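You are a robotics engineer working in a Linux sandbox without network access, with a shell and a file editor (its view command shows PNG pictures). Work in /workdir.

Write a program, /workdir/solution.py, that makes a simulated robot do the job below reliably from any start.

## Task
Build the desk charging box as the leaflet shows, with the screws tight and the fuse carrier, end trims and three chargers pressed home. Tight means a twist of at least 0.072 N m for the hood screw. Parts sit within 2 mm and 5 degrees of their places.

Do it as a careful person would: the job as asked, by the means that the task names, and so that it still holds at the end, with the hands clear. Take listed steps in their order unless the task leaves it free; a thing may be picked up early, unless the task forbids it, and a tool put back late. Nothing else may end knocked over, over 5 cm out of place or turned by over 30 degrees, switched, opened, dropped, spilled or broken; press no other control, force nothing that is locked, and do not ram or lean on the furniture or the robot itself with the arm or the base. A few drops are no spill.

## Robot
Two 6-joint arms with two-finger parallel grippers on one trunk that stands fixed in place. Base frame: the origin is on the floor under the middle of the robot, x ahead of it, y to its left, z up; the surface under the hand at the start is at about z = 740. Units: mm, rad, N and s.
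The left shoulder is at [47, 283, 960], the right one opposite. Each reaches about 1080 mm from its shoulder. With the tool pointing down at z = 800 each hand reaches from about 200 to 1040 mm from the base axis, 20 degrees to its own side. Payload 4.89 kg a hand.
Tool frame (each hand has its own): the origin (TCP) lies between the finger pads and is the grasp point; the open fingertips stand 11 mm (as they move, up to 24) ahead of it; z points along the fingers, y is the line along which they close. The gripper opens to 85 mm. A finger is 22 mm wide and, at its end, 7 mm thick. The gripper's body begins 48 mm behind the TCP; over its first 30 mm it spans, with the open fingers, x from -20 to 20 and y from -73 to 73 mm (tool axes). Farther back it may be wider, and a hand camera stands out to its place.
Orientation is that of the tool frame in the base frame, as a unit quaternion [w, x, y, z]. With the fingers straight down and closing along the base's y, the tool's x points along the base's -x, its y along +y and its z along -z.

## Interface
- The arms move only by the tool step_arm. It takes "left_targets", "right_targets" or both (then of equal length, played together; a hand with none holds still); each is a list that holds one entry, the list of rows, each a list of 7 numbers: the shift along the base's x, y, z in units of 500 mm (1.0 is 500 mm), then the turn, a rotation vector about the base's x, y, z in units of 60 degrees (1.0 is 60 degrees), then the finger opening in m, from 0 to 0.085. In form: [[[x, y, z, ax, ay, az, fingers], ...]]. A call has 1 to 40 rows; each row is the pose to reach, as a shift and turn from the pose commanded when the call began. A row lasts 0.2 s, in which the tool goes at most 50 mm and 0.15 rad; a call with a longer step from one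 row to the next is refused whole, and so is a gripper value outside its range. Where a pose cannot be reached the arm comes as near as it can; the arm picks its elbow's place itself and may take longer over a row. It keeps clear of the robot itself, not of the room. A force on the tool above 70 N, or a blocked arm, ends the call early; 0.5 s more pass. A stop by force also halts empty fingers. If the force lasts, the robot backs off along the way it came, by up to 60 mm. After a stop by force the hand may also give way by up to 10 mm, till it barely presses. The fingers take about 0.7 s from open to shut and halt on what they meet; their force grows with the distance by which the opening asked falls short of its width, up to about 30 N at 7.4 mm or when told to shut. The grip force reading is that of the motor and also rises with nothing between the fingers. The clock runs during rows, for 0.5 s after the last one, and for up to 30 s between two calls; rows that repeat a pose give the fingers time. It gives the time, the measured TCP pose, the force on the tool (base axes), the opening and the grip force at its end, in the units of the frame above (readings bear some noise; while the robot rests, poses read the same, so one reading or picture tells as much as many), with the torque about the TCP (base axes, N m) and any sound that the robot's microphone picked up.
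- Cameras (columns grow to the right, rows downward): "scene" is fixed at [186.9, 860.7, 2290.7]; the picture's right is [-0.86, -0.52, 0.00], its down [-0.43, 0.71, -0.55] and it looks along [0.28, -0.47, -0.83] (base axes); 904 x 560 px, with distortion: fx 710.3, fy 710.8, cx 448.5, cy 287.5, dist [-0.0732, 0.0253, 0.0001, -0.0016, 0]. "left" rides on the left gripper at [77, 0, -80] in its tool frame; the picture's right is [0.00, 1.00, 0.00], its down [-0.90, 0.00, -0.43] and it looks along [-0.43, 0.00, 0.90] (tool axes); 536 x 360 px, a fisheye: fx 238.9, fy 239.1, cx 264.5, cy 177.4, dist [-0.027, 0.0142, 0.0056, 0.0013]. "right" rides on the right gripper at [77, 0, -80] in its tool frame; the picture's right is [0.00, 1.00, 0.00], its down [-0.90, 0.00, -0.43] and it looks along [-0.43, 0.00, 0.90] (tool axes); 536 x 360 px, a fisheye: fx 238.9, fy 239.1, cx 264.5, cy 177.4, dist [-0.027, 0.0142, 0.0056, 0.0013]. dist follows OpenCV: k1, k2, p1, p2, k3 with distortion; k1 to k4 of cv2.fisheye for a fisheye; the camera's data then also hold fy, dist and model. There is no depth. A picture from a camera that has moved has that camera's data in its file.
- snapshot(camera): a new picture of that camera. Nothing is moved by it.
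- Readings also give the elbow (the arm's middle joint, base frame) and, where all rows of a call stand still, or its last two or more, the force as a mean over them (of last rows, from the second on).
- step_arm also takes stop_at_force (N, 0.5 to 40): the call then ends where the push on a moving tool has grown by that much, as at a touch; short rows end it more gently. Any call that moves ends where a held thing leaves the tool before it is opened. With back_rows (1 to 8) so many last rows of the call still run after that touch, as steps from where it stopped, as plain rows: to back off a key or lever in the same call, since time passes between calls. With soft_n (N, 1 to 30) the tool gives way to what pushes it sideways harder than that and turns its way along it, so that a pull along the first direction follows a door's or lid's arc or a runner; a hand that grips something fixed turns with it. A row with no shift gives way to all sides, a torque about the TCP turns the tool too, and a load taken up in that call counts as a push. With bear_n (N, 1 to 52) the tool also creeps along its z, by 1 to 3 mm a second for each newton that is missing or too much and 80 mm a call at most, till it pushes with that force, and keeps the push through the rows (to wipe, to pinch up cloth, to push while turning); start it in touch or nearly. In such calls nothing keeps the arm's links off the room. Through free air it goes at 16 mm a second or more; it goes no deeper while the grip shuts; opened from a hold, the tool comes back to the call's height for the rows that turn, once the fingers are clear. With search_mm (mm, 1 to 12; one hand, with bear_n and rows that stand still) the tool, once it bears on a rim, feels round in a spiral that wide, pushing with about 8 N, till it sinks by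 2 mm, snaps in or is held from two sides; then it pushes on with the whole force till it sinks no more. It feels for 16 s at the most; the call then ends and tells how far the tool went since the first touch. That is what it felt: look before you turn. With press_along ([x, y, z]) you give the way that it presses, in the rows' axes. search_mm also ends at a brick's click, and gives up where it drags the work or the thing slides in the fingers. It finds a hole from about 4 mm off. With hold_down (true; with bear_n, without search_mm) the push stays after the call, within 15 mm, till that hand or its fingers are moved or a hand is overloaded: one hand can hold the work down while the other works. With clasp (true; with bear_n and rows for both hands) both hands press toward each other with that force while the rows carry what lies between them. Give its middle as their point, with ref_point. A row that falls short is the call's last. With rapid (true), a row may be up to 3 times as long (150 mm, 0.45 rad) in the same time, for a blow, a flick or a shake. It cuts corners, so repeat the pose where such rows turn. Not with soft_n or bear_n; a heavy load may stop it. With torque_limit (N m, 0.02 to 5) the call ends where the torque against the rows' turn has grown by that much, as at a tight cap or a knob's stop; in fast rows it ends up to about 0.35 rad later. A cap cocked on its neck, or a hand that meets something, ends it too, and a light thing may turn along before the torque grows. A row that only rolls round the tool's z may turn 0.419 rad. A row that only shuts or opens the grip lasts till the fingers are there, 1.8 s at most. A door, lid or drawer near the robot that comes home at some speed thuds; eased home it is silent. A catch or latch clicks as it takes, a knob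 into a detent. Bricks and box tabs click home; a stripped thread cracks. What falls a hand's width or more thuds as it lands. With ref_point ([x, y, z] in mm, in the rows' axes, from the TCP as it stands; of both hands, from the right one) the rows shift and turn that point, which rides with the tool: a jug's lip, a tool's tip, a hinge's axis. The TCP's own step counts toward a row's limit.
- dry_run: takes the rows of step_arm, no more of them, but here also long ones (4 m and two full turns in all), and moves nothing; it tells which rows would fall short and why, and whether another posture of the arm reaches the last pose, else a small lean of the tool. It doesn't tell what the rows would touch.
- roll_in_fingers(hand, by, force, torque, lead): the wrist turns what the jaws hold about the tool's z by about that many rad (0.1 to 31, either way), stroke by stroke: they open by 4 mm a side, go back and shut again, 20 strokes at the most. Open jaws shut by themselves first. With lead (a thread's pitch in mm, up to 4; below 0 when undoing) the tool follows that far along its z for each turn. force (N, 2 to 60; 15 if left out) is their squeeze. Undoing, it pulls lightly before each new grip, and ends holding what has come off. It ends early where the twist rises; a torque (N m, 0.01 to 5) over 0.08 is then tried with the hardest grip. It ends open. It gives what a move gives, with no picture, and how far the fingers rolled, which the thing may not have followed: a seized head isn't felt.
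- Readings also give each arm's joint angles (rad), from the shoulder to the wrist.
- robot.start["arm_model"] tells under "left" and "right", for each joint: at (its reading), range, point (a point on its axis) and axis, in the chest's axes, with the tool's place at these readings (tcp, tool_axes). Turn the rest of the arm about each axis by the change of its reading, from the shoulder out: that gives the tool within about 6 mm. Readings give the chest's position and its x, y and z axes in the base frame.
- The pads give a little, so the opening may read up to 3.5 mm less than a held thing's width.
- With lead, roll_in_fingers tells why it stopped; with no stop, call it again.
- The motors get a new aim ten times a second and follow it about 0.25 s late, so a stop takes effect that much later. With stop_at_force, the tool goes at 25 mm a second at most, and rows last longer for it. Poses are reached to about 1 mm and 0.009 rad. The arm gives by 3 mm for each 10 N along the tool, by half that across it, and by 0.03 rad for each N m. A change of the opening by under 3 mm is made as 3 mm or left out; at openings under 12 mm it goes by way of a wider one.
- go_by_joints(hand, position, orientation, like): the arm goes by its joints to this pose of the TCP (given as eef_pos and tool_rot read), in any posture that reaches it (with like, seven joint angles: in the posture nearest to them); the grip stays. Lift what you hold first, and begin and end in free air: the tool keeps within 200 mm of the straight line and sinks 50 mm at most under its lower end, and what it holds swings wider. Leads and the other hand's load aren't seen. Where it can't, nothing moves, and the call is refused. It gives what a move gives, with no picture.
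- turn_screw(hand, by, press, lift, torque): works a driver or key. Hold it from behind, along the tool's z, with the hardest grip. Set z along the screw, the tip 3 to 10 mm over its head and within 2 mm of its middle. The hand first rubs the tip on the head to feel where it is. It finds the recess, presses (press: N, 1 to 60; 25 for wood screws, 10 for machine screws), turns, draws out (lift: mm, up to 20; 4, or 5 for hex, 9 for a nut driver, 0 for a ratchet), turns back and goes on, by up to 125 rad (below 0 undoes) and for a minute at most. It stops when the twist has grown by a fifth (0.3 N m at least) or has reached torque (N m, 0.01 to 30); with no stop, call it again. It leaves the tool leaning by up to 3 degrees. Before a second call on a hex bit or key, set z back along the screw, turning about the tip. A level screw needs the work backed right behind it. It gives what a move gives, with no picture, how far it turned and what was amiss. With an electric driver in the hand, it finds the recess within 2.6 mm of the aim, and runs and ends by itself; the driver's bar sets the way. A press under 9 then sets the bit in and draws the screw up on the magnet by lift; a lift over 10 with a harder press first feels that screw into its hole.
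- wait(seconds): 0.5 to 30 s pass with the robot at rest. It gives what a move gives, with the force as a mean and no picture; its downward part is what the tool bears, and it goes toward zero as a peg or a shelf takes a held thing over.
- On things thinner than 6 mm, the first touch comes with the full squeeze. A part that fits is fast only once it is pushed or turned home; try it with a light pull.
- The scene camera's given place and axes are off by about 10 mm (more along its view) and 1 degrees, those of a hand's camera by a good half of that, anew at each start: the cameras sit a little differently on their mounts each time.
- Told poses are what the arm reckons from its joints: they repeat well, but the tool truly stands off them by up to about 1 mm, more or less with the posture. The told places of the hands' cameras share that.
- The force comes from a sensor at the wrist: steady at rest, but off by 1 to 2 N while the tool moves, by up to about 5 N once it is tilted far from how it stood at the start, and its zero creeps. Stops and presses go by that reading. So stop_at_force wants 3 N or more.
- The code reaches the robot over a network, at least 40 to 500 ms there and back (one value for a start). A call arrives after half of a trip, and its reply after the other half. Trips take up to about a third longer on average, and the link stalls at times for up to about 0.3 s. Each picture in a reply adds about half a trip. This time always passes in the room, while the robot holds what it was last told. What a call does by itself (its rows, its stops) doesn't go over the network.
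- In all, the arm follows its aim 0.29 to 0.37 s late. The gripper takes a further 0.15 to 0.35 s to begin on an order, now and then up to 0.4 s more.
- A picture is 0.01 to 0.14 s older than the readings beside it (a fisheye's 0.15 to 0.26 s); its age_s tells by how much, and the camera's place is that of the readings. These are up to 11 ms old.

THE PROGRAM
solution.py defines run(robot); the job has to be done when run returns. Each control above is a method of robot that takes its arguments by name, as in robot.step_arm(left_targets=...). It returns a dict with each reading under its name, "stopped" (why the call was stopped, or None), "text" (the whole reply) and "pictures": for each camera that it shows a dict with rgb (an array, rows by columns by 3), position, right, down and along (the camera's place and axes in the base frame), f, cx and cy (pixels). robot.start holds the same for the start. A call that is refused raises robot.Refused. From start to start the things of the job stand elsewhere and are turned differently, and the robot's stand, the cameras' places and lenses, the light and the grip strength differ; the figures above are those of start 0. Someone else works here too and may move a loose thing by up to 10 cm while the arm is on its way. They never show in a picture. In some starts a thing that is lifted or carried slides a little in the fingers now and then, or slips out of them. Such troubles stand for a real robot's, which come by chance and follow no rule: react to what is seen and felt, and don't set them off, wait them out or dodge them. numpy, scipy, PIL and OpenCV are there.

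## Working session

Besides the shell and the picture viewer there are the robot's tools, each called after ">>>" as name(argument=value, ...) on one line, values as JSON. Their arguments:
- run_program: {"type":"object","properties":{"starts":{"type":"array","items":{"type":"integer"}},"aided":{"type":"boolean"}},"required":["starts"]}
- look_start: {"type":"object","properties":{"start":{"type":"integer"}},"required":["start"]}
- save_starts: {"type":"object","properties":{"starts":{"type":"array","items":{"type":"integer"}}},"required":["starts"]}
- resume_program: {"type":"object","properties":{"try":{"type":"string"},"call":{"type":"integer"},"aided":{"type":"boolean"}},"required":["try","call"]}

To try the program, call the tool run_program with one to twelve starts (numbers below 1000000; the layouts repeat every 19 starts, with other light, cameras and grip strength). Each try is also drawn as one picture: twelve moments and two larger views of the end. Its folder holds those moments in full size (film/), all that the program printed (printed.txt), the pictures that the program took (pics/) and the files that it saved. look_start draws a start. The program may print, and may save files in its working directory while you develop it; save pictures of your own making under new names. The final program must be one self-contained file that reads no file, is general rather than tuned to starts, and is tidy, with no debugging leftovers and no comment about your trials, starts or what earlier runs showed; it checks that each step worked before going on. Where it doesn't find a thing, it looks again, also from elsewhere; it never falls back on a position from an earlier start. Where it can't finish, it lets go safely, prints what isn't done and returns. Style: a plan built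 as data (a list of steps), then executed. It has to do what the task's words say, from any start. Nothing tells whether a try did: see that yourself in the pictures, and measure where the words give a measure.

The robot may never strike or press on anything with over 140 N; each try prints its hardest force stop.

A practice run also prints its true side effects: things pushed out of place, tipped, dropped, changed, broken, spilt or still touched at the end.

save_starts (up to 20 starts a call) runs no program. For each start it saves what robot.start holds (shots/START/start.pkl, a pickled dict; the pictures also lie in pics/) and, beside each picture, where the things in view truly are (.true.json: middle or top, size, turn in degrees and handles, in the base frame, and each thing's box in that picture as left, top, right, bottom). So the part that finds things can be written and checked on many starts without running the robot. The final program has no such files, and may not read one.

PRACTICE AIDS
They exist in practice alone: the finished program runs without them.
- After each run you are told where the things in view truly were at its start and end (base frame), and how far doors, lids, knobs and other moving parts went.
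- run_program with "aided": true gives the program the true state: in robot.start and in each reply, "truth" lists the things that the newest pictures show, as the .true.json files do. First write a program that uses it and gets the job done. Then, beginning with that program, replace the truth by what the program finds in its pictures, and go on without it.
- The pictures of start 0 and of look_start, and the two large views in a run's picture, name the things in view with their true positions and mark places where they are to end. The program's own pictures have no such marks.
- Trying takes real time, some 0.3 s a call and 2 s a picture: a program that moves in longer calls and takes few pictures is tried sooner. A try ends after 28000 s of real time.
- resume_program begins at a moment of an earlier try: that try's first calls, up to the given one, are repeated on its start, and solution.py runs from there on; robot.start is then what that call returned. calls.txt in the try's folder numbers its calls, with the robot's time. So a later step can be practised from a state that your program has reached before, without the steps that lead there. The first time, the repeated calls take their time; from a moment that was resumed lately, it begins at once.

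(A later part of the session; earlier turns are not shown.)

```bash
cd /workdir; cat src/j_finder.py src/k_hands.py
```

```text
# ---------------------------------------------------------------- searching the table

# The small parts in the order of the search: their colour, their size, and the heights of their tops.
FAMILIES = ((("fuse block",), "orange", 40, (766, 778)), (("usb",), "blue", 40, (778, 790)),
            (("switch", "trim"), "black", 36, (752, 764, 788)), (("fuse carrier",), "red", 20, (752, 764)),
            (("socket", "charger"), "white", 45, (780, 795)), (("screw",), "brass", 10, (745, 756, 766)))
LARGE = (*BOARDS, "stand", "foot", "hood", "green bar", "brown bar", "blue bar")
FORKS = TABLE + 22
TABLE_DEPTH, TABLE_WIDTH = 800, 1300

# Where furniture and tall things may stand as long as the table has not been seen.
UNSEEN = Boxes.spanning([(500, 2000, -900, 900, TABLE, 966), (890, 2000, -900, 900, TABLE, 1100), (0, 2000, -900, -565, 0, 2000)])


def rests(kind):
    """The ways in which a large thing may rest, the usual one first."""
    if kind not in PARTS:
        return [shift(z=TABLE)]
    rolls, grounds = ((0, 90, -90, 180), (BOARD, TABLE)) if kind == "hood" else ((0, 90), (FORKS, BOARD, TABLE))
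    return [shift(z=ground - SHAPES[kind].bulk.at(turn(X, roll)).bottom()) @ turn(X, roll) for roll in rolls for ground in grounds]


class Finder(Eyes):
    """Surveys the table and finds things again that have gone astray."""

    surveyed = False

    def sweep(self, stagger=0):
        """Wide pictures of the whole table from high above."""
        views = []
        for arm, outer, inner in ((self.right, -400, -130), (self.left, 470, 170)):
            for x, y, pitch in ((630, outer, 0), (780, outer, -15), (780, inner, -15), (630, inner, 0)) * (arm.held is None):
                arm.asked = OPEN
                with contextlib.suppress(NoWay):
                    self.go(arm, shift(x - stagger, y + arm.sign * stagger, 1010) @ turn(Y, pitch) @ DOWN)
                    views.append(self.picture(arm))
        return views

    def look_over(self, points, distance):
        views = []
        for point in points:
            with contextlib.suppress(NoWay):
                views.append(self.look(point, distance))
        return views

    def calibrate(self, views):
        """Finds how each camera sits on its hand and how it shows grey. Gives the views put right."""
        for arm in self.arms:
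            pictures = [view.picture for view in views if view.arm is arm]
            arm.mount = find_mount(pictures or [self.robot.start["pictures"][arm.name]])
            arm.white = table_grey([view for view in views if view.arm is arm] or views)
        return [View(view.picture, view.tool, view.arm.mount, view.arm.white, view.screens) for view in views]

    def survey(self, _step=None):
        """Finds the furniture and every part."""
        self.room = Boxes.union([TABLE_TOP, UNSEEN])
        for thing in self.things:
            thing.lost = True
        views = self.calibrate(self.sweep(self.rng.choice((40, 70)) * (self.troubles > 0)))
        chart = Chart(views, shift(), (380, 1150), (-700, 720))
        for kind in LARGE:
            self.find_large(self.one(kind), chart)
        self.find_driver(views)
        if any(self.one(kind).lost for kind in (*BOARDS, "stand", "driver")):
            raise Trouble("the boards and the driver's stand do not all show")
        self.find_room(views)
        tray = self.one("tray").place
        views += self.look_over(carry(tray, [(-60, -70, 12), (-60, 70, 12), (50, 70, 12), (50, -70, 12)]), 215)
        self.find(self.things, views)
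        self.surveyed = True

    def find_driver(self, views):
        driver, stand = self.one("driver"), self.one("stand")
        score, driver.place = best_way_round(driver.shape, stand.place, views, self.screens(driver), (5, 5, 2, 0.02, 0.02, 0.5), 8)
        log("driver %.2f" % score, desc(driver.place))
        driver.lost = score < trusted("driver")

    def find_room(self, views):
        """Finds the leaflet behind the bars, and the walls by the dark creases at their feet."""
        leaflet, board = self.one("leaflet"), self.one("bar board").place
        board = board @ (HALF_TURN if board[0, 0] < 0 else shift())
        foot = board @ shift(SHAPES["bar board"].high[0])
        score, leaflet.place = hunt(leaflet.shape, foot @ turn(Y, LEAFLET_LEAN), views, self.screens(),
                                    nudges(foot, 48, 4, 4), (10, 10, 0.01, 1e-4, 1e-4, 0.1))
        log("leaflet %.2f" % score, desc(leaflet.place))
        if score < trusted("leaflet"):
            raise Trouble("the leaflet does not show")
        leaflet.lost = False
        frame = flat(*leaflet.place[:2, 3], 0, heading(leaflet.place))
        tray = carry(inverse(frame), self.one("tray").centre)[1]
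        walls = []
        for axis, xs, ys in ((0, (100, 400), (-600, 600)), (1, (-450, 100), (tray - 500, tray - 170))):
            chart = Chart(views, frame, xs, ys)
            chart.cover(self.obstacles().grown(8).only(np.arange(len(self.obstacles())) >= len(self.room)))
            walls.append(chart.crease(axis))
        log("walls", walls)
        behind, right = walls[0] or 130, walls[1] or tray - 230
        self.room = Boxes.union([TABLE_TOP, Boxes.spanning([(behind, 600, -1500, 1500, 0, 2000),
                                                            (-1500, 600, right - 300, right, 0, 2000)]).at(frame)])
        self.table = frame, (behind - TABLE_DEPTH + 20, behind - 30), (right + 50, right + TABLE_WIDTH - 25)

    def find_large(self, thing, chart):
        shape = self.box_shape() if thing.kind == "foot" else thing.shape
        others, allowed = self.screens(thing, *self.fitted() * (thing.kind == "foot")), 1.0
        wooden = [other.shape.bulk.at(other.place) for other in self.lying(thing) if other.kind in BOARDS]
        if wooden and "wood" in shape.colours:
            allowed = (Boxes.union(wooden).distances(chart.plane + (TABLE + 5) * Z).min(1) > 20).reshape(chart.plane.shape[:2])
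        chart.cover(Boxes())
        slack, best = (5, 5, 2, 0.02, 0.05, 0.1) if thing.kind in PARTS else LYING, (0.0, None)
        for rest in rests(thing.kind):
            place = chart.scan(shape, rest, allowed)[1]
            place = hunt(shape, place, chart.views, others, nudges(place, 15, 2.5, 2 + 4 * (shape.radius < 90)), slack)[1]
            ways = 4 if thing.kind == "tray" else 2 // len(shape.twins)
            best = max(best, best_way_round(shape, place, chart.views, others, slack, ways), key=lambda pair: pair[0])
            log("large", thing.kind, "%.2f" % best[0], desc(best[1]))
            if best[0] > trusted(thing.kind):
                break
        if best[0] > 0.15:
            thing.place, thing.lost, thing.doubtful = best[1], False, True
            self.place_box(self.one("foot").place)

    def ground(self, point):
        """The height of what a thing would rest on at this point."""
        heights = np.arange(TABLE - 1, TABLE + 90, 2.0)
        inside = self.obstacles().distances(point * (1, 1, 0) + heights[:, None] * Z).min(1) < 0
        return heights[inside].max() + 1

    def find_small(self, wanted, chart, colour, size, heights, anywhere):
        """Looks closely at the likeliest spots of the chart until these parts, all of one colour, are found."""
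        tried = []
        while any(thing.lost for thing in wanted) and len(tried) < len(wanted) + 3:
            known = [t for t in self.lying() if t.kind not in BOARDS and (not anywhere or {colour, "grey"} & {*t.shape.colours})]
            known = [t for t in known if not (anywhere and t.kind == "hood" and colour not in ("white", "black"))]
            chart.cover(Boxes.union([t.shape.bulk.at(t.place).grown(4) for t in known]))
            point = chart.blob(colour, size, (*heights, *(np.add(heights, 40) if anywhere else ())), tried)
            if point is None:
                return
            tried.append(point)
            kinds = sorted({thing.kind for thing in wanted if thing.lost})
            points = [point + (self.ground(point) + min(SHAPES[kind].high - SHAPES[kind].low) / 2) * Z for kind in kinds]
            with contextlib.suppress(NoWay):
                views = self.look_round(points[0], 2, 125 if colour == "brass" else 155)
                found = [(*self.recognise(kind, point, views, self.screens()), kind) for kind, point in zip(kinds, points)]
                score, place, kind = max(found, key=lambda item: item[0])
                log("small", *["%s %.2f" % (k, s) for s, _, k in found], desc(place))
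                centre = carry(place, SHAPES[kind].middle)
                if score > trusted(kind) and all(np.linalg.norm(t.centre - centre) > size / 2 for t in self.lying() if t.kind in (*kinds, *[w.kind for w in wanted])):
                    thing = next(thing for thing in wanted if thing.lost and thing.kind == kind)
                    thing.place, thing.lost, thing.doubtful = place, False, False

    def charts(self, views):
        """Ever more thorough looks at the table, beginning with the given views."""
        frame, xs, ys = self.table
        yield Chart(views, *self.table, 2.5), False
        yield Chart(views, *self.table, 2.5), True
        yield Chart(self.sweep(55), *self.table, 2.5), False
        rows = [grid(np.linspace(xs[0] + 130, xs[1] - 110, 4)[::way], [y], [TABLE]) for y, way in zip(np.linspace(ys[0] + 80, ys[1] - 80, 7), SIDES * 4)]
        views = self.look_over(carry(frame, np.reshape(rows, (-1, 3))), 250)
        yield Chart(views, *self.table, 2.5), False
        yield Chart(views, *self.table, 2.5), True

    def find(self, wanted, views):
        for chart, anywhere in self.charts(views):
            for thing in wanted:
                if thing.lost and thing.kind in LARGE and not anywhere:
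                    self.find_large(thing, chart)
            for kinds, colour, size, heights in FAMILIES:
                self.find_small([thing for thing in wanted if thing.kind in kinds], chart, colour, size, heights, anywhere)
            missing = [thing.kind for thing in wanted if thing.lost]
            if not missing:
                return
        raise Trouble("not found: " + ", ".join(missing))

    def locate(self, thing):
        """Makes sure of where a thing is, and searches for it if it has gone astray."""
        if thing.lost or (thing.doubtful and not self.examine(thing)):
            thing.lost = True
            log("searching", thing.kind)
            near = np.array([*thing.centre[:2], TABLE + 20])
            self.find([thing], self.look_round(near, 3, 260))
            if thing.doubtful and not self.examine(thing):
                thing.lost = True
                raise Trouble(f"the {thing.kind} does not show clearly")


# ---------------------------------------------------------------- taking, handing over and setting down

IN_FINGERS = (4, 0.2, 4, 0.01, 0.1, 0.01)
HELD_FIRMLY = (2, 0.1, 0.03, 0.004, 0.002, 0.004)
ATTITUDES = np.array([pose(rotation) for rotation in Rotation.random(1500, random_state=0).as_matrix()])


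@dataclass(eq=False)
class Pick:
    arm: Arm
    grasp: Grasp
    play: float                 # how far each finger stands off while the hand is open
    cost: float
    target: np.ndarray = None   # where the thing is to be set down


def awkwardness(arm, tool):
    joints = arm.solve(tool)
    return (180 - tilt(tool)) / 90 + 0.05 * abs(joints[5]) + 0.3 * (abs(joints[5]) > 2.7) + max(0.0, 0.4 - joints[2])


def cheapest(picks):
    return sorted((pick for pick in picks if pick), key=lambda pick: pick.cost)


class Hands(Finder):
    """Picks things up, passes them from hand to hand and sets them down."""

    def pick_with(self, arm, grasp, place, obstacles):
        """The way to take a thing that lies at this place with this grasp, or None."""
        tool = place @ grasp.tool
        if tilt(tool) < 105 or not all(self.posture_fits(arm, way, obstacles) for way in (tool, back(tool, 35), moved(tool, 20 * Z))):
            return None
        for play in (7.0, 4.5, 3.0):
            room = swept_hand(grasp.width, play).at(moved(tool, grasp.grounded * 1.5 * Z)).clearance(obstacles, 5)
            if room > 1.5:
                return Pick(arm, grasp, play, grasp.cost + awkwardness(arm, tool) + (7 - play) / 12 + (5 - room) / 12)
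        return None

    def hold_with(self, arm, grasp, target, obstacles):
        """The way to set a thing down at the target with this grasp, or None."""
        tool = target @ grasp.tool
        ways = tool, moved(tool, 45 * Z), back(tool, 35)
        if tilt(tool) < 105 or not all(self.posture_fits(arm, way, obstacles) for way in ways):
            return None
        for play in (4.0, 2.5):
            if swept_hand(grasp.width, play).at(tool).clearance(obstacles, 5) > 1.2:
                return Pick(arm, grasp, play, grasp.cost + awkwardness(arm, tool) + (4 - play) / 10, target)
        return None

    def picks(self, thing, obstacles=None):
        obstacles = obstacles or self.obstacles(thing)
        if thing.kind == "screw":
            grasps = head_grasps() if tilt(thing.place) < 30 else screw_grasps(thing.place)
        else:
            grasps = grasps_of(thing.kind)
        return cheapest(self.pick_with(arm, grasp, thing.place, obstacles) for arm in self.arms for grasp in grasps)

    def holds(self, thing, ways):
        """Of these pairs of grasp and target, those that a hand can manage."""
        obstacles = self.obstacles(thing)
        return cheapest(self.hold_with(arm, grasp, target, obstacles) for arm in self.arms for grasp, target in ways)

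    def close_on(self, thing, pick):
        arm, grasp = pick.arm, pick.grasp
        tool = thing.place @ grasp.tool
        nearest = carry(inverse(tool) @ thing.place, thing.shape.bulk.corners())[..., 2].min()
        near = back(tool, min(max(0.0, finger_reach(grasp.width) - nearest) + 6, gap(arm.tool, tool)[0]))
        stopped = arm.slide(near)
        if not stopped:
            arm.settle(near, tool[:3, 2], 0.5 if thing.kind == "screw" else 0.8)
            stopped = arm.feel(back(tool, -6.0 * grasp.grounded), pace=1.5 if thing.kind == "screw" else 5)
        if stopped and gap(arm.tool, tool)[0] > (4.5 if grasp.grounded else 2.5):
            self.back_out(arm, 45)
            thing.doubtful = True
            raise Trouble(f"the fingers met something on their way to the {thing.kind}")
        if grasp.grounded:
            arm.bear(8)
        off = (inverse(tool) @ arm.tool)[:3, 3]
        arm.fingers(0)
        if not arm.holds(grasp.width):
            arm.fingers(grasp.width + 2 * pick.play)
            self.back_out(arm, 45)
            thing.doubtful = True
            raise Trouble(f"the fingers did not close on the {thing.kind}")
        arm.held, arm.grip, arm.width = thing, grasp.tool @ shift(off[0], 0, off[2]), grasp.width
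        thing.seat, thing.fast = None, False

    def take(self, thing, pick):
        arm = pick.arm
        log("take", thing.kind, arm.name, pick.grasp.width, desc(pick.grasp.tool), pick.play)
        arm.asked = min(OPEN, pick.grasp.width + 2 * pick.play)
        tool, obstacles = thing.place @ pick.grasp.tool, self.obstacles(thing)
        ways = (35,) if thing.kind == "screw" else (65, 50, 35)
        self.go(arm, next(back(tool, d) for d in ways if d == 35 or self.posture_fits(arm, back(tool, d), obstacles)))
        self.confirm(thing, self.picture(arm))
        self.close_on(thing, pick)
        self.lift(arm, 75 if thing.kind == "driver" else 35)
        self.check_hold(arm)

    def lift(self, arm, height):
        joints = self.raised(arm, arm.tool, arm.tool[2, 3] + height)
        if joints is not None:
            arm.slide(arm.forward(joints), pace=15)

    def check_hold(self, arm, view=None):
        """Makes sure that the thing is still in the fingers, and finds how it sits there."""
        thing, view = arm.held, view or self.picture(arm)
        place = view.tool @ inverse(arm.grip)
        if thing.kind == "screw":
            seen = glints(carry(place, (0, 0, 8)), 14, [view], None)
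            score, place = fit_screw(place, seen, (2, 0.2, 0.3, 0.002, 0.002, 0.002), view.tool)
        elif thing.kind == "driver":
            place = refine(thing.shape, place, [view], None, (4, 2, 4, 0.03, 0.1, 0.03), view.tool, (12, 8, 5, 3, 2, 1.5, 1.5))
            score = support(thing.shape, place, [view])
        else:
            pads = view.tool @ shift(z=finger_reach(arm.width) - 10)
            moves = displacements(pads, steps(9, 1.5), [0], steps(9, 1.5) + 3, Y, steps(12, 4))
            firm = refine(thing.shape, place, [view], None, HELD_FIRMLY, view.tool, (4, 3, 2, 1.5))
            score, place = hunt(thing.shape, place, [view], None, moves, IN_FINGERS, view.tool)
            log("  firm %.2f free %.2f" % (support(thing.shape, firm, [view]), score), rel(firm, place))
            if score < 1.12 * support(thing.shape, firm, [view]) + 0.02:
                score, place = support(thing.shape, firm, [view]), firm
        log("  in hand %.2f" % score, rel(view.tool @ inverse(arm.grip), place))
        if score > 0.3:
            arm.grip = inverse(place) @ view.tool

    def let_go(self, arm, play):
        thing, arm.held = arm.held, None
        thing.place, thing.doubtful = arm.tool @ inverse(arm.grip), True
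        arm.fingers(arm.width + 2 * play)
        self.back_out(arm, 40)

    def back_out(self, arm, distance):
        for way in (distance, 0.75 * distance, 0.5 * distance):
            if arm.solve(back(arm.tool, way)) is not None:
                return arm.slide(back(arm.tool, way), pace=20)
        return self.lift(arm, distance)

    # ---- from hand to hand

    def meeting(self, thing, giver, grasp, taker):
        """A pose of the thing at which both hands can hold it, or None."""
        held, wanted = grasp.tool, taker.grasp.tool
        giving = Boxes.union([hand_boxes(grasp.width), swept_hand(grasp.width, 4)]).at(held)
        if giving.clearance(swept_hand(taker.grasp.width, 5).at(wanted), 5) < 1.5:
            return None
        obstacles, trials = self.obstacles(thing), []
        pointing = np.array([(ATTITUDES @ tool)[:, :3, 2] for tool in (held, wanted)])
        facing = (pointing[0] - pointing[1])[:, 1] * giver.sign
        front = carry(self.table[0], (self.table[1][0], 0, 0))[0]
        spots = (front + 170, 0, 930), (front + 170, 0, 1010), (min(front + 280, 640), 0, 1000)
        for attitude, spot in itertools.product(ATTITUDES[(pointing[..., 2].max(0) < 0.42) & (facing > -0.2)], spots):
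            place = moved(attitude, spot) @ shift(*-thing.shape.middle)
            tools = (giver, place @ held), (taker.arm, place @ wanted)
            postures = [arm.solve(tool) for arm, tool in tools]
            if all(joints is not None for joints in postures):
                cost = sum(((180 - tilt(tool)) / 90) ** 2 + 0.3 * (joints[4] - np.pi / 2) ** 2 + 0.03 * joints[5] ** 2
                           for (_, tool), joints in zip(tools, postures))
                trials.append((cost + spot[2] / 500, place, tools, postures))
        for _, place, tools, postures in sorted(trials, key=lambda trial: trial[0])[:60]:
            links = [arm.links(joints) for (arm, _), joints in zip(tools, postures)]
            hands = [hand_boxes(OPEN).at(tool) for _, tool in tools]
            if (links[0].clearance(links[1], 60) > 45
                    and all(a.clearance(b, 30) > 20 for a, b in zip(links, hands[::-1]))
                    and Boxes.union([*hands, thing.shape.bulk.at(place)]).clearance(obstacles) > 25
                    and all(self.posture_fits(arm, back(tool, d), obstacles, 20) for arm, tool in tools for d in (0, 80))):
                return place
        return None

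    def hand_over(self, giver, taker, place):
        thing, arm = giver.held, taker.arm
        log("hand over to", taker.grasp.width, desc(taker.grasp.tool), "at", desc(place))
        self.go(giver, place @ giver.grip)
        self.check_hold(giver)
        thing.place = giver.tool @ inverse(giver.grip)
        arm.asked = min(OPEN, taker.grasp.width + 10)
        tool, views = thing.place @ taker.grasp.tool, []
        roll = -50 * np.sign(arm.solve(tool)[5] + 1e-6)
        for way in (back(tool, 60) @ turn(Z, roll), back(tool, 60), back(tool, 25))[:3 if thing.kind == "screw" else 2]:
            try:
                self.go(arm, way, alone=False)
            except NoWay:
                continue
            views.append(self.picture(arm))
        score, seen = self.adjust(thing, views, None, (3, 3, 3, 0.03, 0.03, 0.03))
        log("  taker sees %.2f" % score, rel(thing.place, seen))
        if score < 0.3 or gap(arm.tool, tool)[0] > 70:
            raise Trouble(f"the other hand does not get at the {thing.kind}")
        thing.place = seen
        self.close_on(thing, Pick(arm, taker.grasp, 5.0, 0.0))
        giver.held = None
        giver.fingers(giver.width + 8)
        self.back_out(giver, 70)
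        self.check_hold(arm)

    # ---- getting a thing into the right hold

    def present_hold(self, arm, target):
        """The way to set the held thing down at the target as it now sits in the fingers, or None."""
        return self.hold_with(arm, Grasp(arm.grip, arm.width, 0.0), target, self.obstacles(arm.held))

    def fetch(self, thing, holds):
        """Gets the thing into a hand by one of these holds. Gives that hold."""
        if not holds:
            raise Trouble(f"no hand has room to set the {thing.kind} in its place")
        arm = self.holder(thing)
        if arm is not None and self.troubles < 2:
            for hold in holds:
                if hold.arm is arm and max(gap(hold.grasp.tool, arm.grip)) < 10 and self.present_hold(arm, hold.target):
                    return hold
        self.free_hands()
        for _ in range(4):
            self.locate(thing)
            obstacles = self.obstacles(thing)
            direct = [(self.pick_with(hold.arm, hold.grasp, thing.place, obstacles), hold) for hold in holds]
            direct = [(pick, hold) for pick, hold in direct if pick]
            if direct:
                pick, hold = min(direct, key=lambda pair: pair[0].cost + pair[1].cost)
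                self.take(thing, pick)
                return hold
            picks = self.picks(thing)
            pairs = [(pick, hold) for pick in picks[:80] for hold in holds[:60] if pick.arm is not hold.arm]
            for pick, hold in sorted(pairs, key=lambda pair: pair[0].cost + pair[1].cost)[:1500]:
                place = self.meeting(thing, pick.arm, pick.grasp, hold)
                if place is not None:
                    self.take(thing, pick)
                    self.hand_over(pick.arm, hold, place)
                    return hold
            self.free_up(thing, picks)
        raise Trouble(f"the {thing.kind} cannot be got into a useful hold")

    def free_up(self, thing, picks):
        """Moves the thing to a free spot or, where no finger gets at it, moves a part that is in the way."""
        if not picks:
            near = sorted((other for other in self.lying(thing) if other.seat is None and other.kind in PARTS),
                          key=lambda other: other.shape.bulk.at(other.place).distances(thing.centre).min())[:3]
            blocker = next((other for other in near if self.picks(thing, self.obstacles(thing, other))), None)
            if blocker is None:
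                raise Trouble(f"the fingers do not get at the {thing.kind}")
            self.locate(blocker)
            thing, picks = blocker, self.picks(blocker)
        for pick in picks[:12]:
            if self.parking(thing, pick.arm, pick.grasp):
                self.take(thing, pick)
                return self.set_aside(pick.arm)
        raise Trouble(f"there is no way to move the {thing.kind} aside")

    def parking(self, thing, arm, grasp):
        """A hold that lays the thing on a free part of the table, upright if that can be, or None."""
        obstacles = self.obstacles(thing)
        standing = obstacles.only(obstacles.corners()[..., 2].max(1) > TABLE + 1)
        frame, xs, ys = self.table
        spots = carry(frame, grid(np.arange(xs[0] + 70, xs[1], 30), np.arange(ys[0] + 50, ys[1] - 70, 30), [TABLE + 10]).reshape(-1, 3))
        room = standing.distances(spots).min(1)
        handy = np.linalg.norm(spots - (560, -300 * arm.sign, TABLE), axis=1) + 4 * np.maximum(0, 110 - room)
        spots = spots[room > 65][np.argsort(handy[room > 65])]
        if thing.kind == "screw":
            rests = [DOWN @ inverse(grasp.tool) if abs(grasp.slant - 90) < 45 else turn(Y, 120)]
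        else:
            rests = sorted(map(pose, CUBE_TURNS), key=lambda rest: 30 * (tilt(rest) > 1) - tilt(rest @ grasp.tool))
            rests = [rest for rest in rests if tilt(rest @ grasp.tool) > 115
                     and abs(rest[2, :3]) @ (thing.shape.high - thing.shape.low) < 60]
        for rest, spot, yaw in itertools.product(rests[:8], spots[:40:2], (0, 90, -90, 180)):
            target = turn(Z, yaw - heading(rest @ grasp.tool @ inverse(DOWN))) @ pose(rest[:3, :3])
            corners = thing.shape.bulk.at(target).corners().reshape(-1, 3)
            target[:3, 3] = (*(spot - corners.mean(0))[:2], TABLE + 1.5 * grasp.grounded - corners[:, 2].min())
            if thing.shape.bulk.at(target).clearance(standing, 40) > 35:
                hold = self.hold_with(arm, grasp, target, obstacles)
                if hold:
                    return hold
        return None

    def free_hands(self):
        for arm in self.arms:
            if arm.held is not None:
                self.set_aside(arm)

    def set_aside(self, arm):
        thing = arm.held
        hold = self.parking(thing, arm, Grasp(arm.grip, arm.width, 0.0, thing.kind == "screw"))
        if hold is None:
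            raise Trouble(f"there is no free spot for the {thing.kind}")
        log("set aside", thing.kind, desc(hold.target))
        tool = hold.target @ arm.grip
        self.go(arm, moved(tool, 30 * Z))
        arm.feel(moved(tool, -8 * Z), pace=4)
        self.let_go(arm, hold.play)
```

```bash
cd /workdir; cat src/m_fitter.py src/n_screwer.py src/p_plan.py
```

```text
# ---------------------------------------------------------------- putting parts in their places

class Fitter(Hands):
    """Sets parts on the foot and presses them home."""

    def seated(self, step):
        """The part that sits in this step's seat, or None."""
        return next((thing for thing in self.fitted() if thing.kind == step.kind and np.allclose(thing.seat[:2, 3], step.seat[:2])), None)

    def choose(self, kind):
        """The loose part of this kind that is best taken next: one in a hand, one that lies on the box, or the freest."""
        def order(thing):
            if self.holder(thing):
                return -2000.0
            bulk = thing.shape.bulk.at(thing.place)
            if bulk.clearance(self.box_shape().bulk.at(self.one("foot").place)) < 10:
                return -1000.0
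            askew = min(tilt(thing.place), 20)
            return askew + min([pick.cost for pick in self.picks(thing)], default=100) + 30 * self.troubles * self.rng.random()

        loose = [thing for thing in self.all(kind) if thing.seat is None]
        return min(loose, key=order) if len(loose) > 1 else loose[0]

    def seat_place(self, seat, mate, views, carried):
        """Where a seat is, going by the whole box and then by the part that takes the new one."""
        self.see_box(views, carried)
        if mate is None:
            return self.one("foot").place @ seat
        others = Boxes.union([self.screens(mate), carried])
        place = refine(mate.shape, mate.place, views, others, (1, 1, 0.1, 0.001, 0.001, 0.01), reaches=(2, 1.5))
        log("  mate", rel(mate.place, place))
        return place @ inverse(mate.seat) @ seat

    def look_past(self, arm):
        """A picture from the hand that holds a thing, and what that thing hides in it."""
        view = self.picture(arm)
        self.check_hold(arm, view)
        return [view], arm.held.shape.boxes.at(view.tool @ inverse(arm.grip)).grown(0.5)

    def second_opinion(self, arm):
        """Has the other hand look at how the held part sits in the fingers, and at the box under it."""
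        thing, other = arm.held, self.other(arm)
        thing.place = arm.tool @ inverse(arm.grip)
        ends = [carry(thing.place, thing.shape.middle + side * 0.8 * thing.shape.high[0] * X) for side in SIDES]
        end, views = min(ends, key=lambda point: np.linalg.norm(point - other.base)), []
        with contextlib.suppress(NoWay):
            for _ in range(2):
                views.append(self.look(end, 190, [view.eye for view in views], other, alone=False))
        if views:
            before = self.one("foot").place
            self.measure_box(views, thing.shape.boxes.at(thing.place))
            bias = before @ inverse(self.one("foot").place)
            moves = displacements(arm.tool, steps(12, 1.5), [0], steps(9, 1.5), Y, steps(6, 2))
            score, place = hunt(thing.shape, inverse(bias) @ thing.place, views, self.screens(), moves, IN_FINGERS, arm.tool)
            self.place_box(before)
            log("  second opinion %.2f" % score, rel(thing.place, bias @ place))
            if score > trusted(thing.kind):
                arm.grip = inverse(bias @ place) @ arm.tool
        self.go(other, self.home(other), alone=False)

    def aim(self, arm, seat, mate, height):
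        """Brings the held part to this height over its seat. Gives the tool's pose for the seat."""
        for attempt in range(4):
            target = self.seat_place(seat, mate, *self.look_past(arm))
            if self.present_hold(arm, target) is None and not self.roomy(arm, target):
                raise Trouble(f"the {arm.held.kind} has slid too far in the fingers")
            over = moved(target @ arm.grip, height * Z)
            distance = gap(arm.tool, over)[0]
            if distance > 8:
                arm.slide(moved(over, (arm.tool[2, 3] - over[2, 3]) * Z), pace=15)
            arm.settle(over)
            if attempt and distance < 1.5:
                break
        return target @ arm.grip

    def roomy(self, arm, target):
        tool = target @ arm.grip
        return arm.solve(tool) is not None and hand_boxes(arm.width + 3).at(tool).clearance(self.obstacles()) > -0.5

    def jiggle(self, arm, radius):
        """Under a light push, moves the held part round in small circles so that it can drop into its seat."""
        angles = np.linspace(0, 4 * np.pi, 17)
        arm.bear(5, [moved(arm.tool, radius * min(1, a / 3) * np.array([np.cos(a), np.sin(a), 0])) for a in angles] + [arm.tool] * 2)

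    def lower(self, arm, goal, entered):
        """Lowers the held part until it rests. Gives how far it stands above its seat."""
        arm.feel(moved(goal, -4 * Z))
        log("  touch", (arm.tool - goal)[:3, 3].round(1))
        arm.bear(8)
        log("  bear", (arm.tool - goal)[:3, 3].round(1), arm.force)
        for radius in (1.0, 2.0):
            if arm.tool[2, 3] - goal[2, 3] > entered:
                self.jiggle(arm, radius)
                log("  jiggled", (arm.tool - goal)[:3, 3].round(1), arm.force)
        return arm.tool[2, 3] - goal[2, 3]

    def fit(self, step):
        """Takes a part and sets it in its seat; a push fit is pushed in as far as the grip allows."""
        foot, thing, seat = self.one("foot"), self.choose(step.kind), shift(*step.seat)
        self.locate(foot)
        mate = min((t for t in self.fitted() if t.kind == step.mate), key=lambda t: abs(t.seat[0, 3] - seat[0, 3]), default=None)
        ways = [(grasp, foot.place @ seat @ twin) for grasp in grasps_of(thing.kind) if grasp.slant < 31
                for twin in thing.shape.twins]
        before = foot.place
        hold = self.fetch(thing, self.holds(thing, ways))
        arm, turned = hold.arm, inverse(before) @ hold.target
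        hover = max(step.depth + 22, self.box_shape().high[2] + 10 - seat[2, 3])
        self.go(arm, moved(foot.place @ turned @ arm.grip, hover * Z))
        entered = step.depth - 2 if step.push_fit else 1.5
        for attempt in range(3):
            goal = self.aim(arm, turned, mate, step.depth + 3)
            height = self.lower(arm, goal, entered)
            if height < entered or (attempt == 2 and height < 5):
                break
            arm.slide(moved(goal, hover * Z), pace=10)
            if attempt == 2:
                raise Trouble(f"the {thing.kind} does not go into its seat")
            self.second_opinion(arm)
        for force in (16, 24) if step.push_fit else ():
            arm.bear(force)
            log("  bear", force, (arm.tool - goal)[:3, 3].round(1), arm.force)
        self.let_go(arm, hold.play)
        self.check_seat(thing, seat, arm, step.depth - 2 if step.push_fit else 0.0)

    def check_seat(self, thing, seat, arm, proud):
        """Looks whether a part that was let go sits in its seat, or at most this much above it."""
        foot, shape = self.one("foot"), thing.shape
        thing.place = foot.place @ seat
        views = self.close_views(thing, arm)
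        self.measure_box(views, shape.boxes.at(thing.place))
        meant, others = foot.place @ seat, self.screens(thing)
        moves = displacements(meant, steps(3, 1.5), steps(3, 1.5), np.arange(0, proud + 8, 1.5))
        score, thing.place = hunt(shape, meant, views, others, moves, (2, 2, 3, 0.02, 0.03, 0.03), meant)
        off = carry(inverse(meant) @ thing.place, shape.boxes.corners()) - shape.boxes.corners()
        log("SEAT", thing.kind, "%.2f at seat %.2f" % (score, support(shape, meant, views, others)), rel(meant, thing.place))
        if score < 0.7 * trusted(thing.kind) or abs(off[..., :2]).max() > 3 or off[..., 2].max() > proud + 3:
            raise Trouble(f"the {thing.kind} does not sit in its seat")
        thing.seat, thing.place, thing.doubtful = seat, meant, False

    def press(self, step):
        """Presses on a part's top with the shut fingers until the top stands where it belongs."""
        thing, foot = self.seated(step), self.one("foot")
        self.free_hands()
        self.locate(foot)
        top = thing.seat @ shift(z=thing.shape.high[2])
        ways = [Grasp(turn(Z, yaw) @ turn(Y, lean) @ shift(z=finger_reach(0)) @ DOWN, 0.0, 0.0) for yaw in range(0, 360, 90) for lean in (0,)]
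        holds = cheapest(self.hold_with(arm, way, moved(foot.place @ top, 2 * Z), self.obstacles(thing)) for arm in self.arms for way in ways)
        if not holds:
            raise Trouble(f"no hand gets at the {thing.kind} to press it")
        hold = min(holds, key=lambda hold: hold.cost + gap(hold.arm.tool, hold.target)[0] / 500)
        arm, arm.asked = hold.arm, 0.0
        self.go(arm, moved(foot.place @ top @ hold.grasp.tool, (step.depth + 15) * Z))
        self.see_box([self.picture(arm)])
        tool = foot.place @ top @ hold.grasp.tool
        arm.slide(moved(tool, (step.depth + 2) * Z), pace=10)
        for force in (38, 50):
            arm.feel(moved(tool, -4 * Z), pace=3)
            log("  press touch", (arm.tool - tool)[:3, 3].round(1))
            arm.bear(force, [arm.tool] * 15)
            log("  pressed", (arm.tool - tool)[:3, 3].round(1), arm.force)
            arm.slide(moved(tool, max(5, arm.tool[2, 3] - tool[2, 3] + 4) * Z), pace=5)
            touched = arm.feel(moved(tool, -4 * Z), pace=1.5)
            height = arm.tool[2, 3] - tool[2, 3]
            log("PRESSED", thing.kind, touched, "%.1f" % height)
            thing.fast = touched and height < 1.0
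            if thing.fast:
                break
        self.back_out(arm, 40)
        if not thing.fast:
            thing.seat, thing.doubtful = None, True
            raise Trouble(f"the {thing.kind} does not go home")


# ---------------------------------------------------------------- screws and driver

HOOD_TOP = FLOOR + 39
SCREW_STARTED, SCREW_HOME = 6.0, 12.0   # depths of a screw's tip under the hood's top
BIT_TIP, STAND_TOP = 5.5, 70.0
TIGHT = 0.072


class Screwer(Fitter):
    """Starts the screws with the fingers and tightens them with the driver."""

    driver_home = None  # the driver's pose in its stand

    def find_hole(self, hole, radius, views, others):
        spot = dark_spot(hole, radius, views, others)
        log("  hole", None if spot is None else (spot - hole[:3, 3]).round(1))
        return hole if spot is None else pose(hole[:3, :3], spot)

    def stir(self, arm, radius):
        """Under a light push, moves the held screw round in small circles and rolls it to and fro."""
        axis, angles = arm.tool @ inverse(arm.grip), np.linspace(0, 4 * np.pi, 17)
        circles = [moved(about(axis, turn(Z, 20 * np.sin(a / 2))) @ arm.tool, radius * np.array([np.cos(a), np.sin(a), 0]))
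                   for a in angles]
        arm.bear(4, [*circles, arm.tool, arm.tool])

    def start_screw(self, step):
        """Stands a screw in its hole, far enough in for it to stay upright."""
        foot, screw, mouth = self.one("foot"), self.choose("screw"), shift(*step.seat[:2], HOOD_TOP)
        self.locate(foot)
        started, side, before = mouth @ shift(z=-7), np.sign(step.seat[1]), foot.place
        ways = [(grasp, foot.place @ started @ turn(Z, 90 * side - np.degrees(np.arctan2(*grasp.tool[1::-1, 3]))))
                for grasp in head_grasps()]
        hold = self.fetch(screw, self.holds(screw, ways))
        arm, attitude = hold.arm, pose((inverse(before) @ hold.target)[:3, :3])

        def tool_for(point):
            return moved(foot.place @ attitude, point - foot.place[:3, 3]) @ arm.grip

        self.go(arm, tool_for(carry(foot.place @ mouth, 14 * Z)))
        views, carried = self.look_past(arm)
        self.see_box(views, carried)
        hole = self.find_hole(foot.place @ mouth, 2.8, views, carried)
        beside = carry(hole, (0, 7.5 * side, 0))
        arm.slide(tool_for(beside + 5 * Z), pace=10)
        if not arm.feel(tool_for(beside - 4 * Z), pace=1):
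            raise Trouble("the screw's tip does not find the hood")
        log("  probe", (arm.tool - tool_for(beside))[:3, 3].round(1))
        arm.grip = shift(z=(arm.tool - tool_for(beside))[2, 3]) @ arm.grip
        for _ in range(4):
            arm.send([*arm.line(arm.tool, moved(arm.tool, 8 * Z), 4), tool_for(carry(hole, 9 * Z))])
            hole = self.find_hole(hole, 2.8, *self.look_past(arm))
            goal = tool_for(hole[:3, 3])
            arm.settle(moved(goal, 2 * Z), within=0.5)
            arm.feel(moved(goal, -11 * Z), pace=1)
            log("  touch", (arm.tool - goal)[:3, 3].round(1))
            for radius in (1.2, 1.8):
                if goal[2, 3] - arm.tool[2, 3] < SCREW_STARTED:
                    self.stir(arm, radius)
                    log("  stirred", (arm.tool - goal)[:3, 3].round(1), arm.force)
            if goal[2, 3] - arm.tool[2, 3] > SCREW_STARTED:
                self.let_go(arm, 3.0)
                screw.place = foot.place @ started
                self.see_screw(screw, self.close_views(screw, arm), Boxes())
                screw.seat, screw.doubtful = started, False
                return
        raise Trouble("the screw does not go into its hole")

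    def see_screw(self, screw, views, carried):
        """Where the head of a screw that should stand in its hole is."""
        seen = glints(carry(screw.place, 13 * Z), 11, views, Boxes.union([carried, self.screens(screw)]))
        score, found = fit_screw(screw.place, seen, (3, 3, 0.01, 1e-3, 1e-3, 1e-3))
        log("HEAD %.2f" % score, rel(screw.place, found))
        if score < 0.6 or gap(screw.place, found)[0] > 3.5:
            screw.seat, screw.doubtful = None, True
            raise Trouble("the screw does not stand in its hole")
        return found[:2, 3]

    # ---- the driver

    def driving(self, arm, grip, screw):
        """The handiest pose of the driver with its tip on the hood's top at this screw, or None."""
        obstacles, trials = self.obstacles(self.one("driver")), []
        for yaw in range(0, 360, 15):
            place = flat(*screw.place[:2, 3], TABLE + HOOD_TOP - BIT_TIP, yaw)
            tools = place @ grip, moved(place @ grip, 40 * Z)
            if (all(self.posture_fits(arm, tool, obstacles, 15) for tool in tools)
                    and hand_boxes(OPEN).at(tools[0]).clearance(obstacles) > 15):
                joints = arm.solve(tools[1])
                trials.append((abs(joints[2] - 1.5) + abs(joints[4] - np.pi / 2) + 0.3 * abs(joints[5]), place))
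        return min(trials, key=lambda trial: trial[0])[1] if trials else None

    def take_driver(self, screw):
        """Takes the driver with a hold that reaches this screw, and as many of the others as can be."""
        driver = self.one("driver")
        self.locate(driver)
        if self.driver_home is None:
            self.driver_home = turn(Z, heading(inverse(self.one("stand").place) @ driver.place))
        holds = [Pick(arm, grasp, 7.0, grasp.cost + sum(3 * (self.driving(arm, grasp.tool, other) is None) for other in self.all("screw")))
                 for arm in self.arms for grasp in driver_grasps() if self.driving(arm, grasp.tool, screw) is not None]
        return self.fetch(driver, cheapest(holds)).arm

    def tighten(self, step):
        """Runs a started screw home. The driver starts when it is pushed and clicks when the screw is tight."""
        screw, arm = self.seated(step), self.holder(self.one("driver"))
        self.locate(self.one("foot"))
        if arm is None or self.driving(arm, arm.grip, screw) is None:
            self.free_hands()
            arm = self.take_driver(screw)
        place = self.driving(arm, arm.grip, screw)
        if place is None:
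            raise Trouble("the driver does not reach the screw")
        self.go(arm, moved(place, 38 * Z) @ arm.grip)
        views, carried = self.look_past(arm)
        self.see_box(views, carried)
        place[:2, 3] = self.see_screw(screw, views, carried)
        arm.slide(moved(place, 14 * Z) @ arm.grip, pace=8)
        self.check_hold(arm)
        arm.settle(moved(place, 14 * Z) @ arm.grip)
        goal, idle = place @ arm.grip, arm.torque[2]
        arm.feel(moved(goal, -2 * Z), pace=1)
        log("  touch", (arm.tool - goal)[:3, 3].round(1))
        for _ in range(6):
            arm.bear(14)
            log("  drive", (arm.tool - goal)[:3, 3].round(1), arm.force, arm.torque[2] - idle)
            if "click" in arm.text:
                break
        tight = arm.torque[2] - idle > TIGHT and arm.tool[2, 3] - goal[2, 3] < 2.5
        screw.seat = shift(*step.seat[:2], np.clip(step.seat[2] + arm.tool[2, 3] - goal[2, 3], step.seat[2], screw.seat[2, 3]))
        self.draw_out(arm, idle)
        self.place_box(self.one("foot").place)
        if not tight:
            raise Trouble("the screw did not come tight")
        screw.seat, screw.fast = shift(*step.seat), True

    def draw_out(self, arm, idle):
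        """Takes the push and then the twist off the bit, so that it leaves the screw without lifting the box."""
        arm.slide(moved(arm.tool, 0.3 * Z))
        log("  eased", arm.force, arm.torque[2] - idle)
        for _ in range(8):
            if arm.torque[2] - idle < 0.04:
                break
            arm.send([about(arm.tool @ inverse(arm.grip), turn(Z, 0.7)) @ arm.tool] * 2)
            log("  untwist", arm.force, arm.torque[2] - idle)
        arm.slide(moved(arm.tool, 6 * Z), pace=1)
        log("  out", arm.force, arm.torque[2] - idle)
        arm.slide(moved(arm.tool, 20 * Z), pace=10)

    def free_hands(self):
        if self.holder(self.one("driver")):
            self.stow_driver()
        super().free_hands()

    def stow_driver(self, _step=None):
        """Stands the driver in its stand as it stood."""
        driver, stand = self.one("driver"), self.one("stand")
        self.locate(stand)
        arm, depth = self.holder(driver), STAND_TOP - BIT_TIP
        self.go(arm, moved(stand.place @ self.driver_home, (depth + 12) * Z) @ arm.grip)
        views, carried = self.look_past(arm)
        score, place = hunt(stand.shape, stand.place, views, Boxes.union([self.screens(stand), carried]), nudges(stand.place, 9), ON_TABLE)
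        log("  stand %.2f" % score, rel(stand.place, place))
        if score < 0.6 * trusted("stand"):
            stand.doubtful = True
            raise Trouble("the stand does not show where it was")
        stand.place = place
        hole = self.find_hole(stand.place @ shift(z=STAND_TOP), 4.0, views, carried)
        goal = hole @ shift(z=-STAND_TOP) @ self.driver_home @ arm.grip
        arm.settle(moved(goal, (depth + 4) * Z))
        arm.feel(moved(goal, -4 * Z), pace=3)
        log("  touch", (arm.tool - goal)[:3, 3].round(1), arm.force)
        if arm.tool[2, 3] - goal[2, 3] > 6:
            arm.slide(moved(goal, (depth + 12) * Z), pace=10)
            raise Trouble("the driver does not go into its stand")
        self.let_go(arm, 7.0)
        self.locate(driver)


# ---------------------------------------------------------------- the plan

@dataclass(frozen=True)
class Step:
    action: str
    kind: str = ""
    seat: tuple = None      # the part's place in the foot's frame
    depth: float = 0.0      # how far the part goes in on its way to the seat
    mate: str = ""          # the part that takes it, if that is not the foot
    push_fit: bool = False

    def __str__(self):
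        return " ".join([self.action.replace("_", " "), self.kind]).strip()


def pushed_home(kind, seat, depth, mate):
    return [Step(action, kind, seat, depth, mate, True) for action in ("fit", "press")]


SCREW_SEATS = [(x, 15 * side, HOOD_TOP - SCREW_HOME) for x in POSTS for side in SIDES]
PLAN = [
    Step("survey"),
    *[Step("fit", colour + " bar", (34, lane, FLOOR), 7) for colour, lane in LANES.items()],
    Step("fit", "fuse block", (FUSE_BAY, 0, FLOOR), 7),
    *pushed_home("fuse carrier", (FUSE_BAY, 0, 21.7), 12.3, "fuse block"),
    *[Step("fit", kind, (x, 0, FLOOR), 20) for kind, x in zip(("switch", "socket", "socket", "socket", "usb"), BAYS)],
    Step("fit", "hood", (9.3, 0, FLOOR), 45),
    *[Step("start_screw", "screw", seat) for seat in SCREW_SEATS],
    *[Step("tighten", "screw", seat) for seat in SCREW_SEATS],
    Step("stow_driver"),
    *[step for x in POSTS for step in pushed_home("trim", (x, 0, HOOD_TOP), 7, "hood")],
    *[step for x in BAYS[1:4] for step in pushed_home("charger", (x, 0, 29), 20, "socket")],
]
TRIES = 7


class Builder(Screwer):
    """Works through the plan, always at the first step that is not done."""

    def is_done(self, step):
        if step.action == "survey":
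            return self.surveyed
        if step.action == "stow_driver":
            return self.holder(self.one("driver")) is None
        thing = self.seated(step)
        return thing is not None and (thing.fast or step.action in ("fit", "start_screw"))

    def recover(self):
        """Gets the hands out of the work, and finds what has gone astray."""
        reply = self.robot.wait(seconds=0.5)
        for arm in self.arms:
            arm.read(reply)
            if arm.held is not None and not arm.holds(arm.width):
                arm.lose()
            low = Boxes.union([hand_boxes(arm.opening), arm.load()]).at(arm.tool).bottom()
            if low < CLEAR_HEIGHT + 10:
                self.lift(arm, CLEAR_HEIGHT + 20 - low)
        for thing in self.lying() + [thing for thing in self.things if thing.lost] if self.surveyed else ():
            if thing.lost or (thing.doubtful and thing.kind in PARTS and thing.seat is None and thing.shape.radius < 50):
                self.locate(thing)

    def build(self, plan):
        """Gives the steps that could not be done."""
        failures, shaken = collections.Counter(), False
        while left := [step for step in plan if not self.is_done(step)]:
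            step = left[0]
            self.troubles = failures[step]
            if self.troubles == TRIES:
                break
            try:
                log("STEP", step, step.seat, self.troubles)
                if shaken:
                    self.recover()
                shaken = False
                getattr(self, step.action)(step)
                log_done(self, step)
            except (Trouble, self.robot.Refused) as trouble:
                print(f"{step}: {trouble}")
                log("TROUBLE", step, trouble)
                failures[step], shaken = failures[step] + 1, True
        return left

    def finish(self):
        """Lets go of whatever is still held and takes the hands out of the way."""
        for action in (self.free_hands, self.free_hands, *[functools.partial(self.park, arm) for arm in self.arms]):
            with contextlib.suppress(Trouble, self.robot.Refused):
                action()


def run(robot):
    builder = Builder(robot)
    left = builder.build(PLAN)
    builder.finish()
    print("Not done: " + ", ".join(map(str, left)) if left else "The charging box is built.")
```

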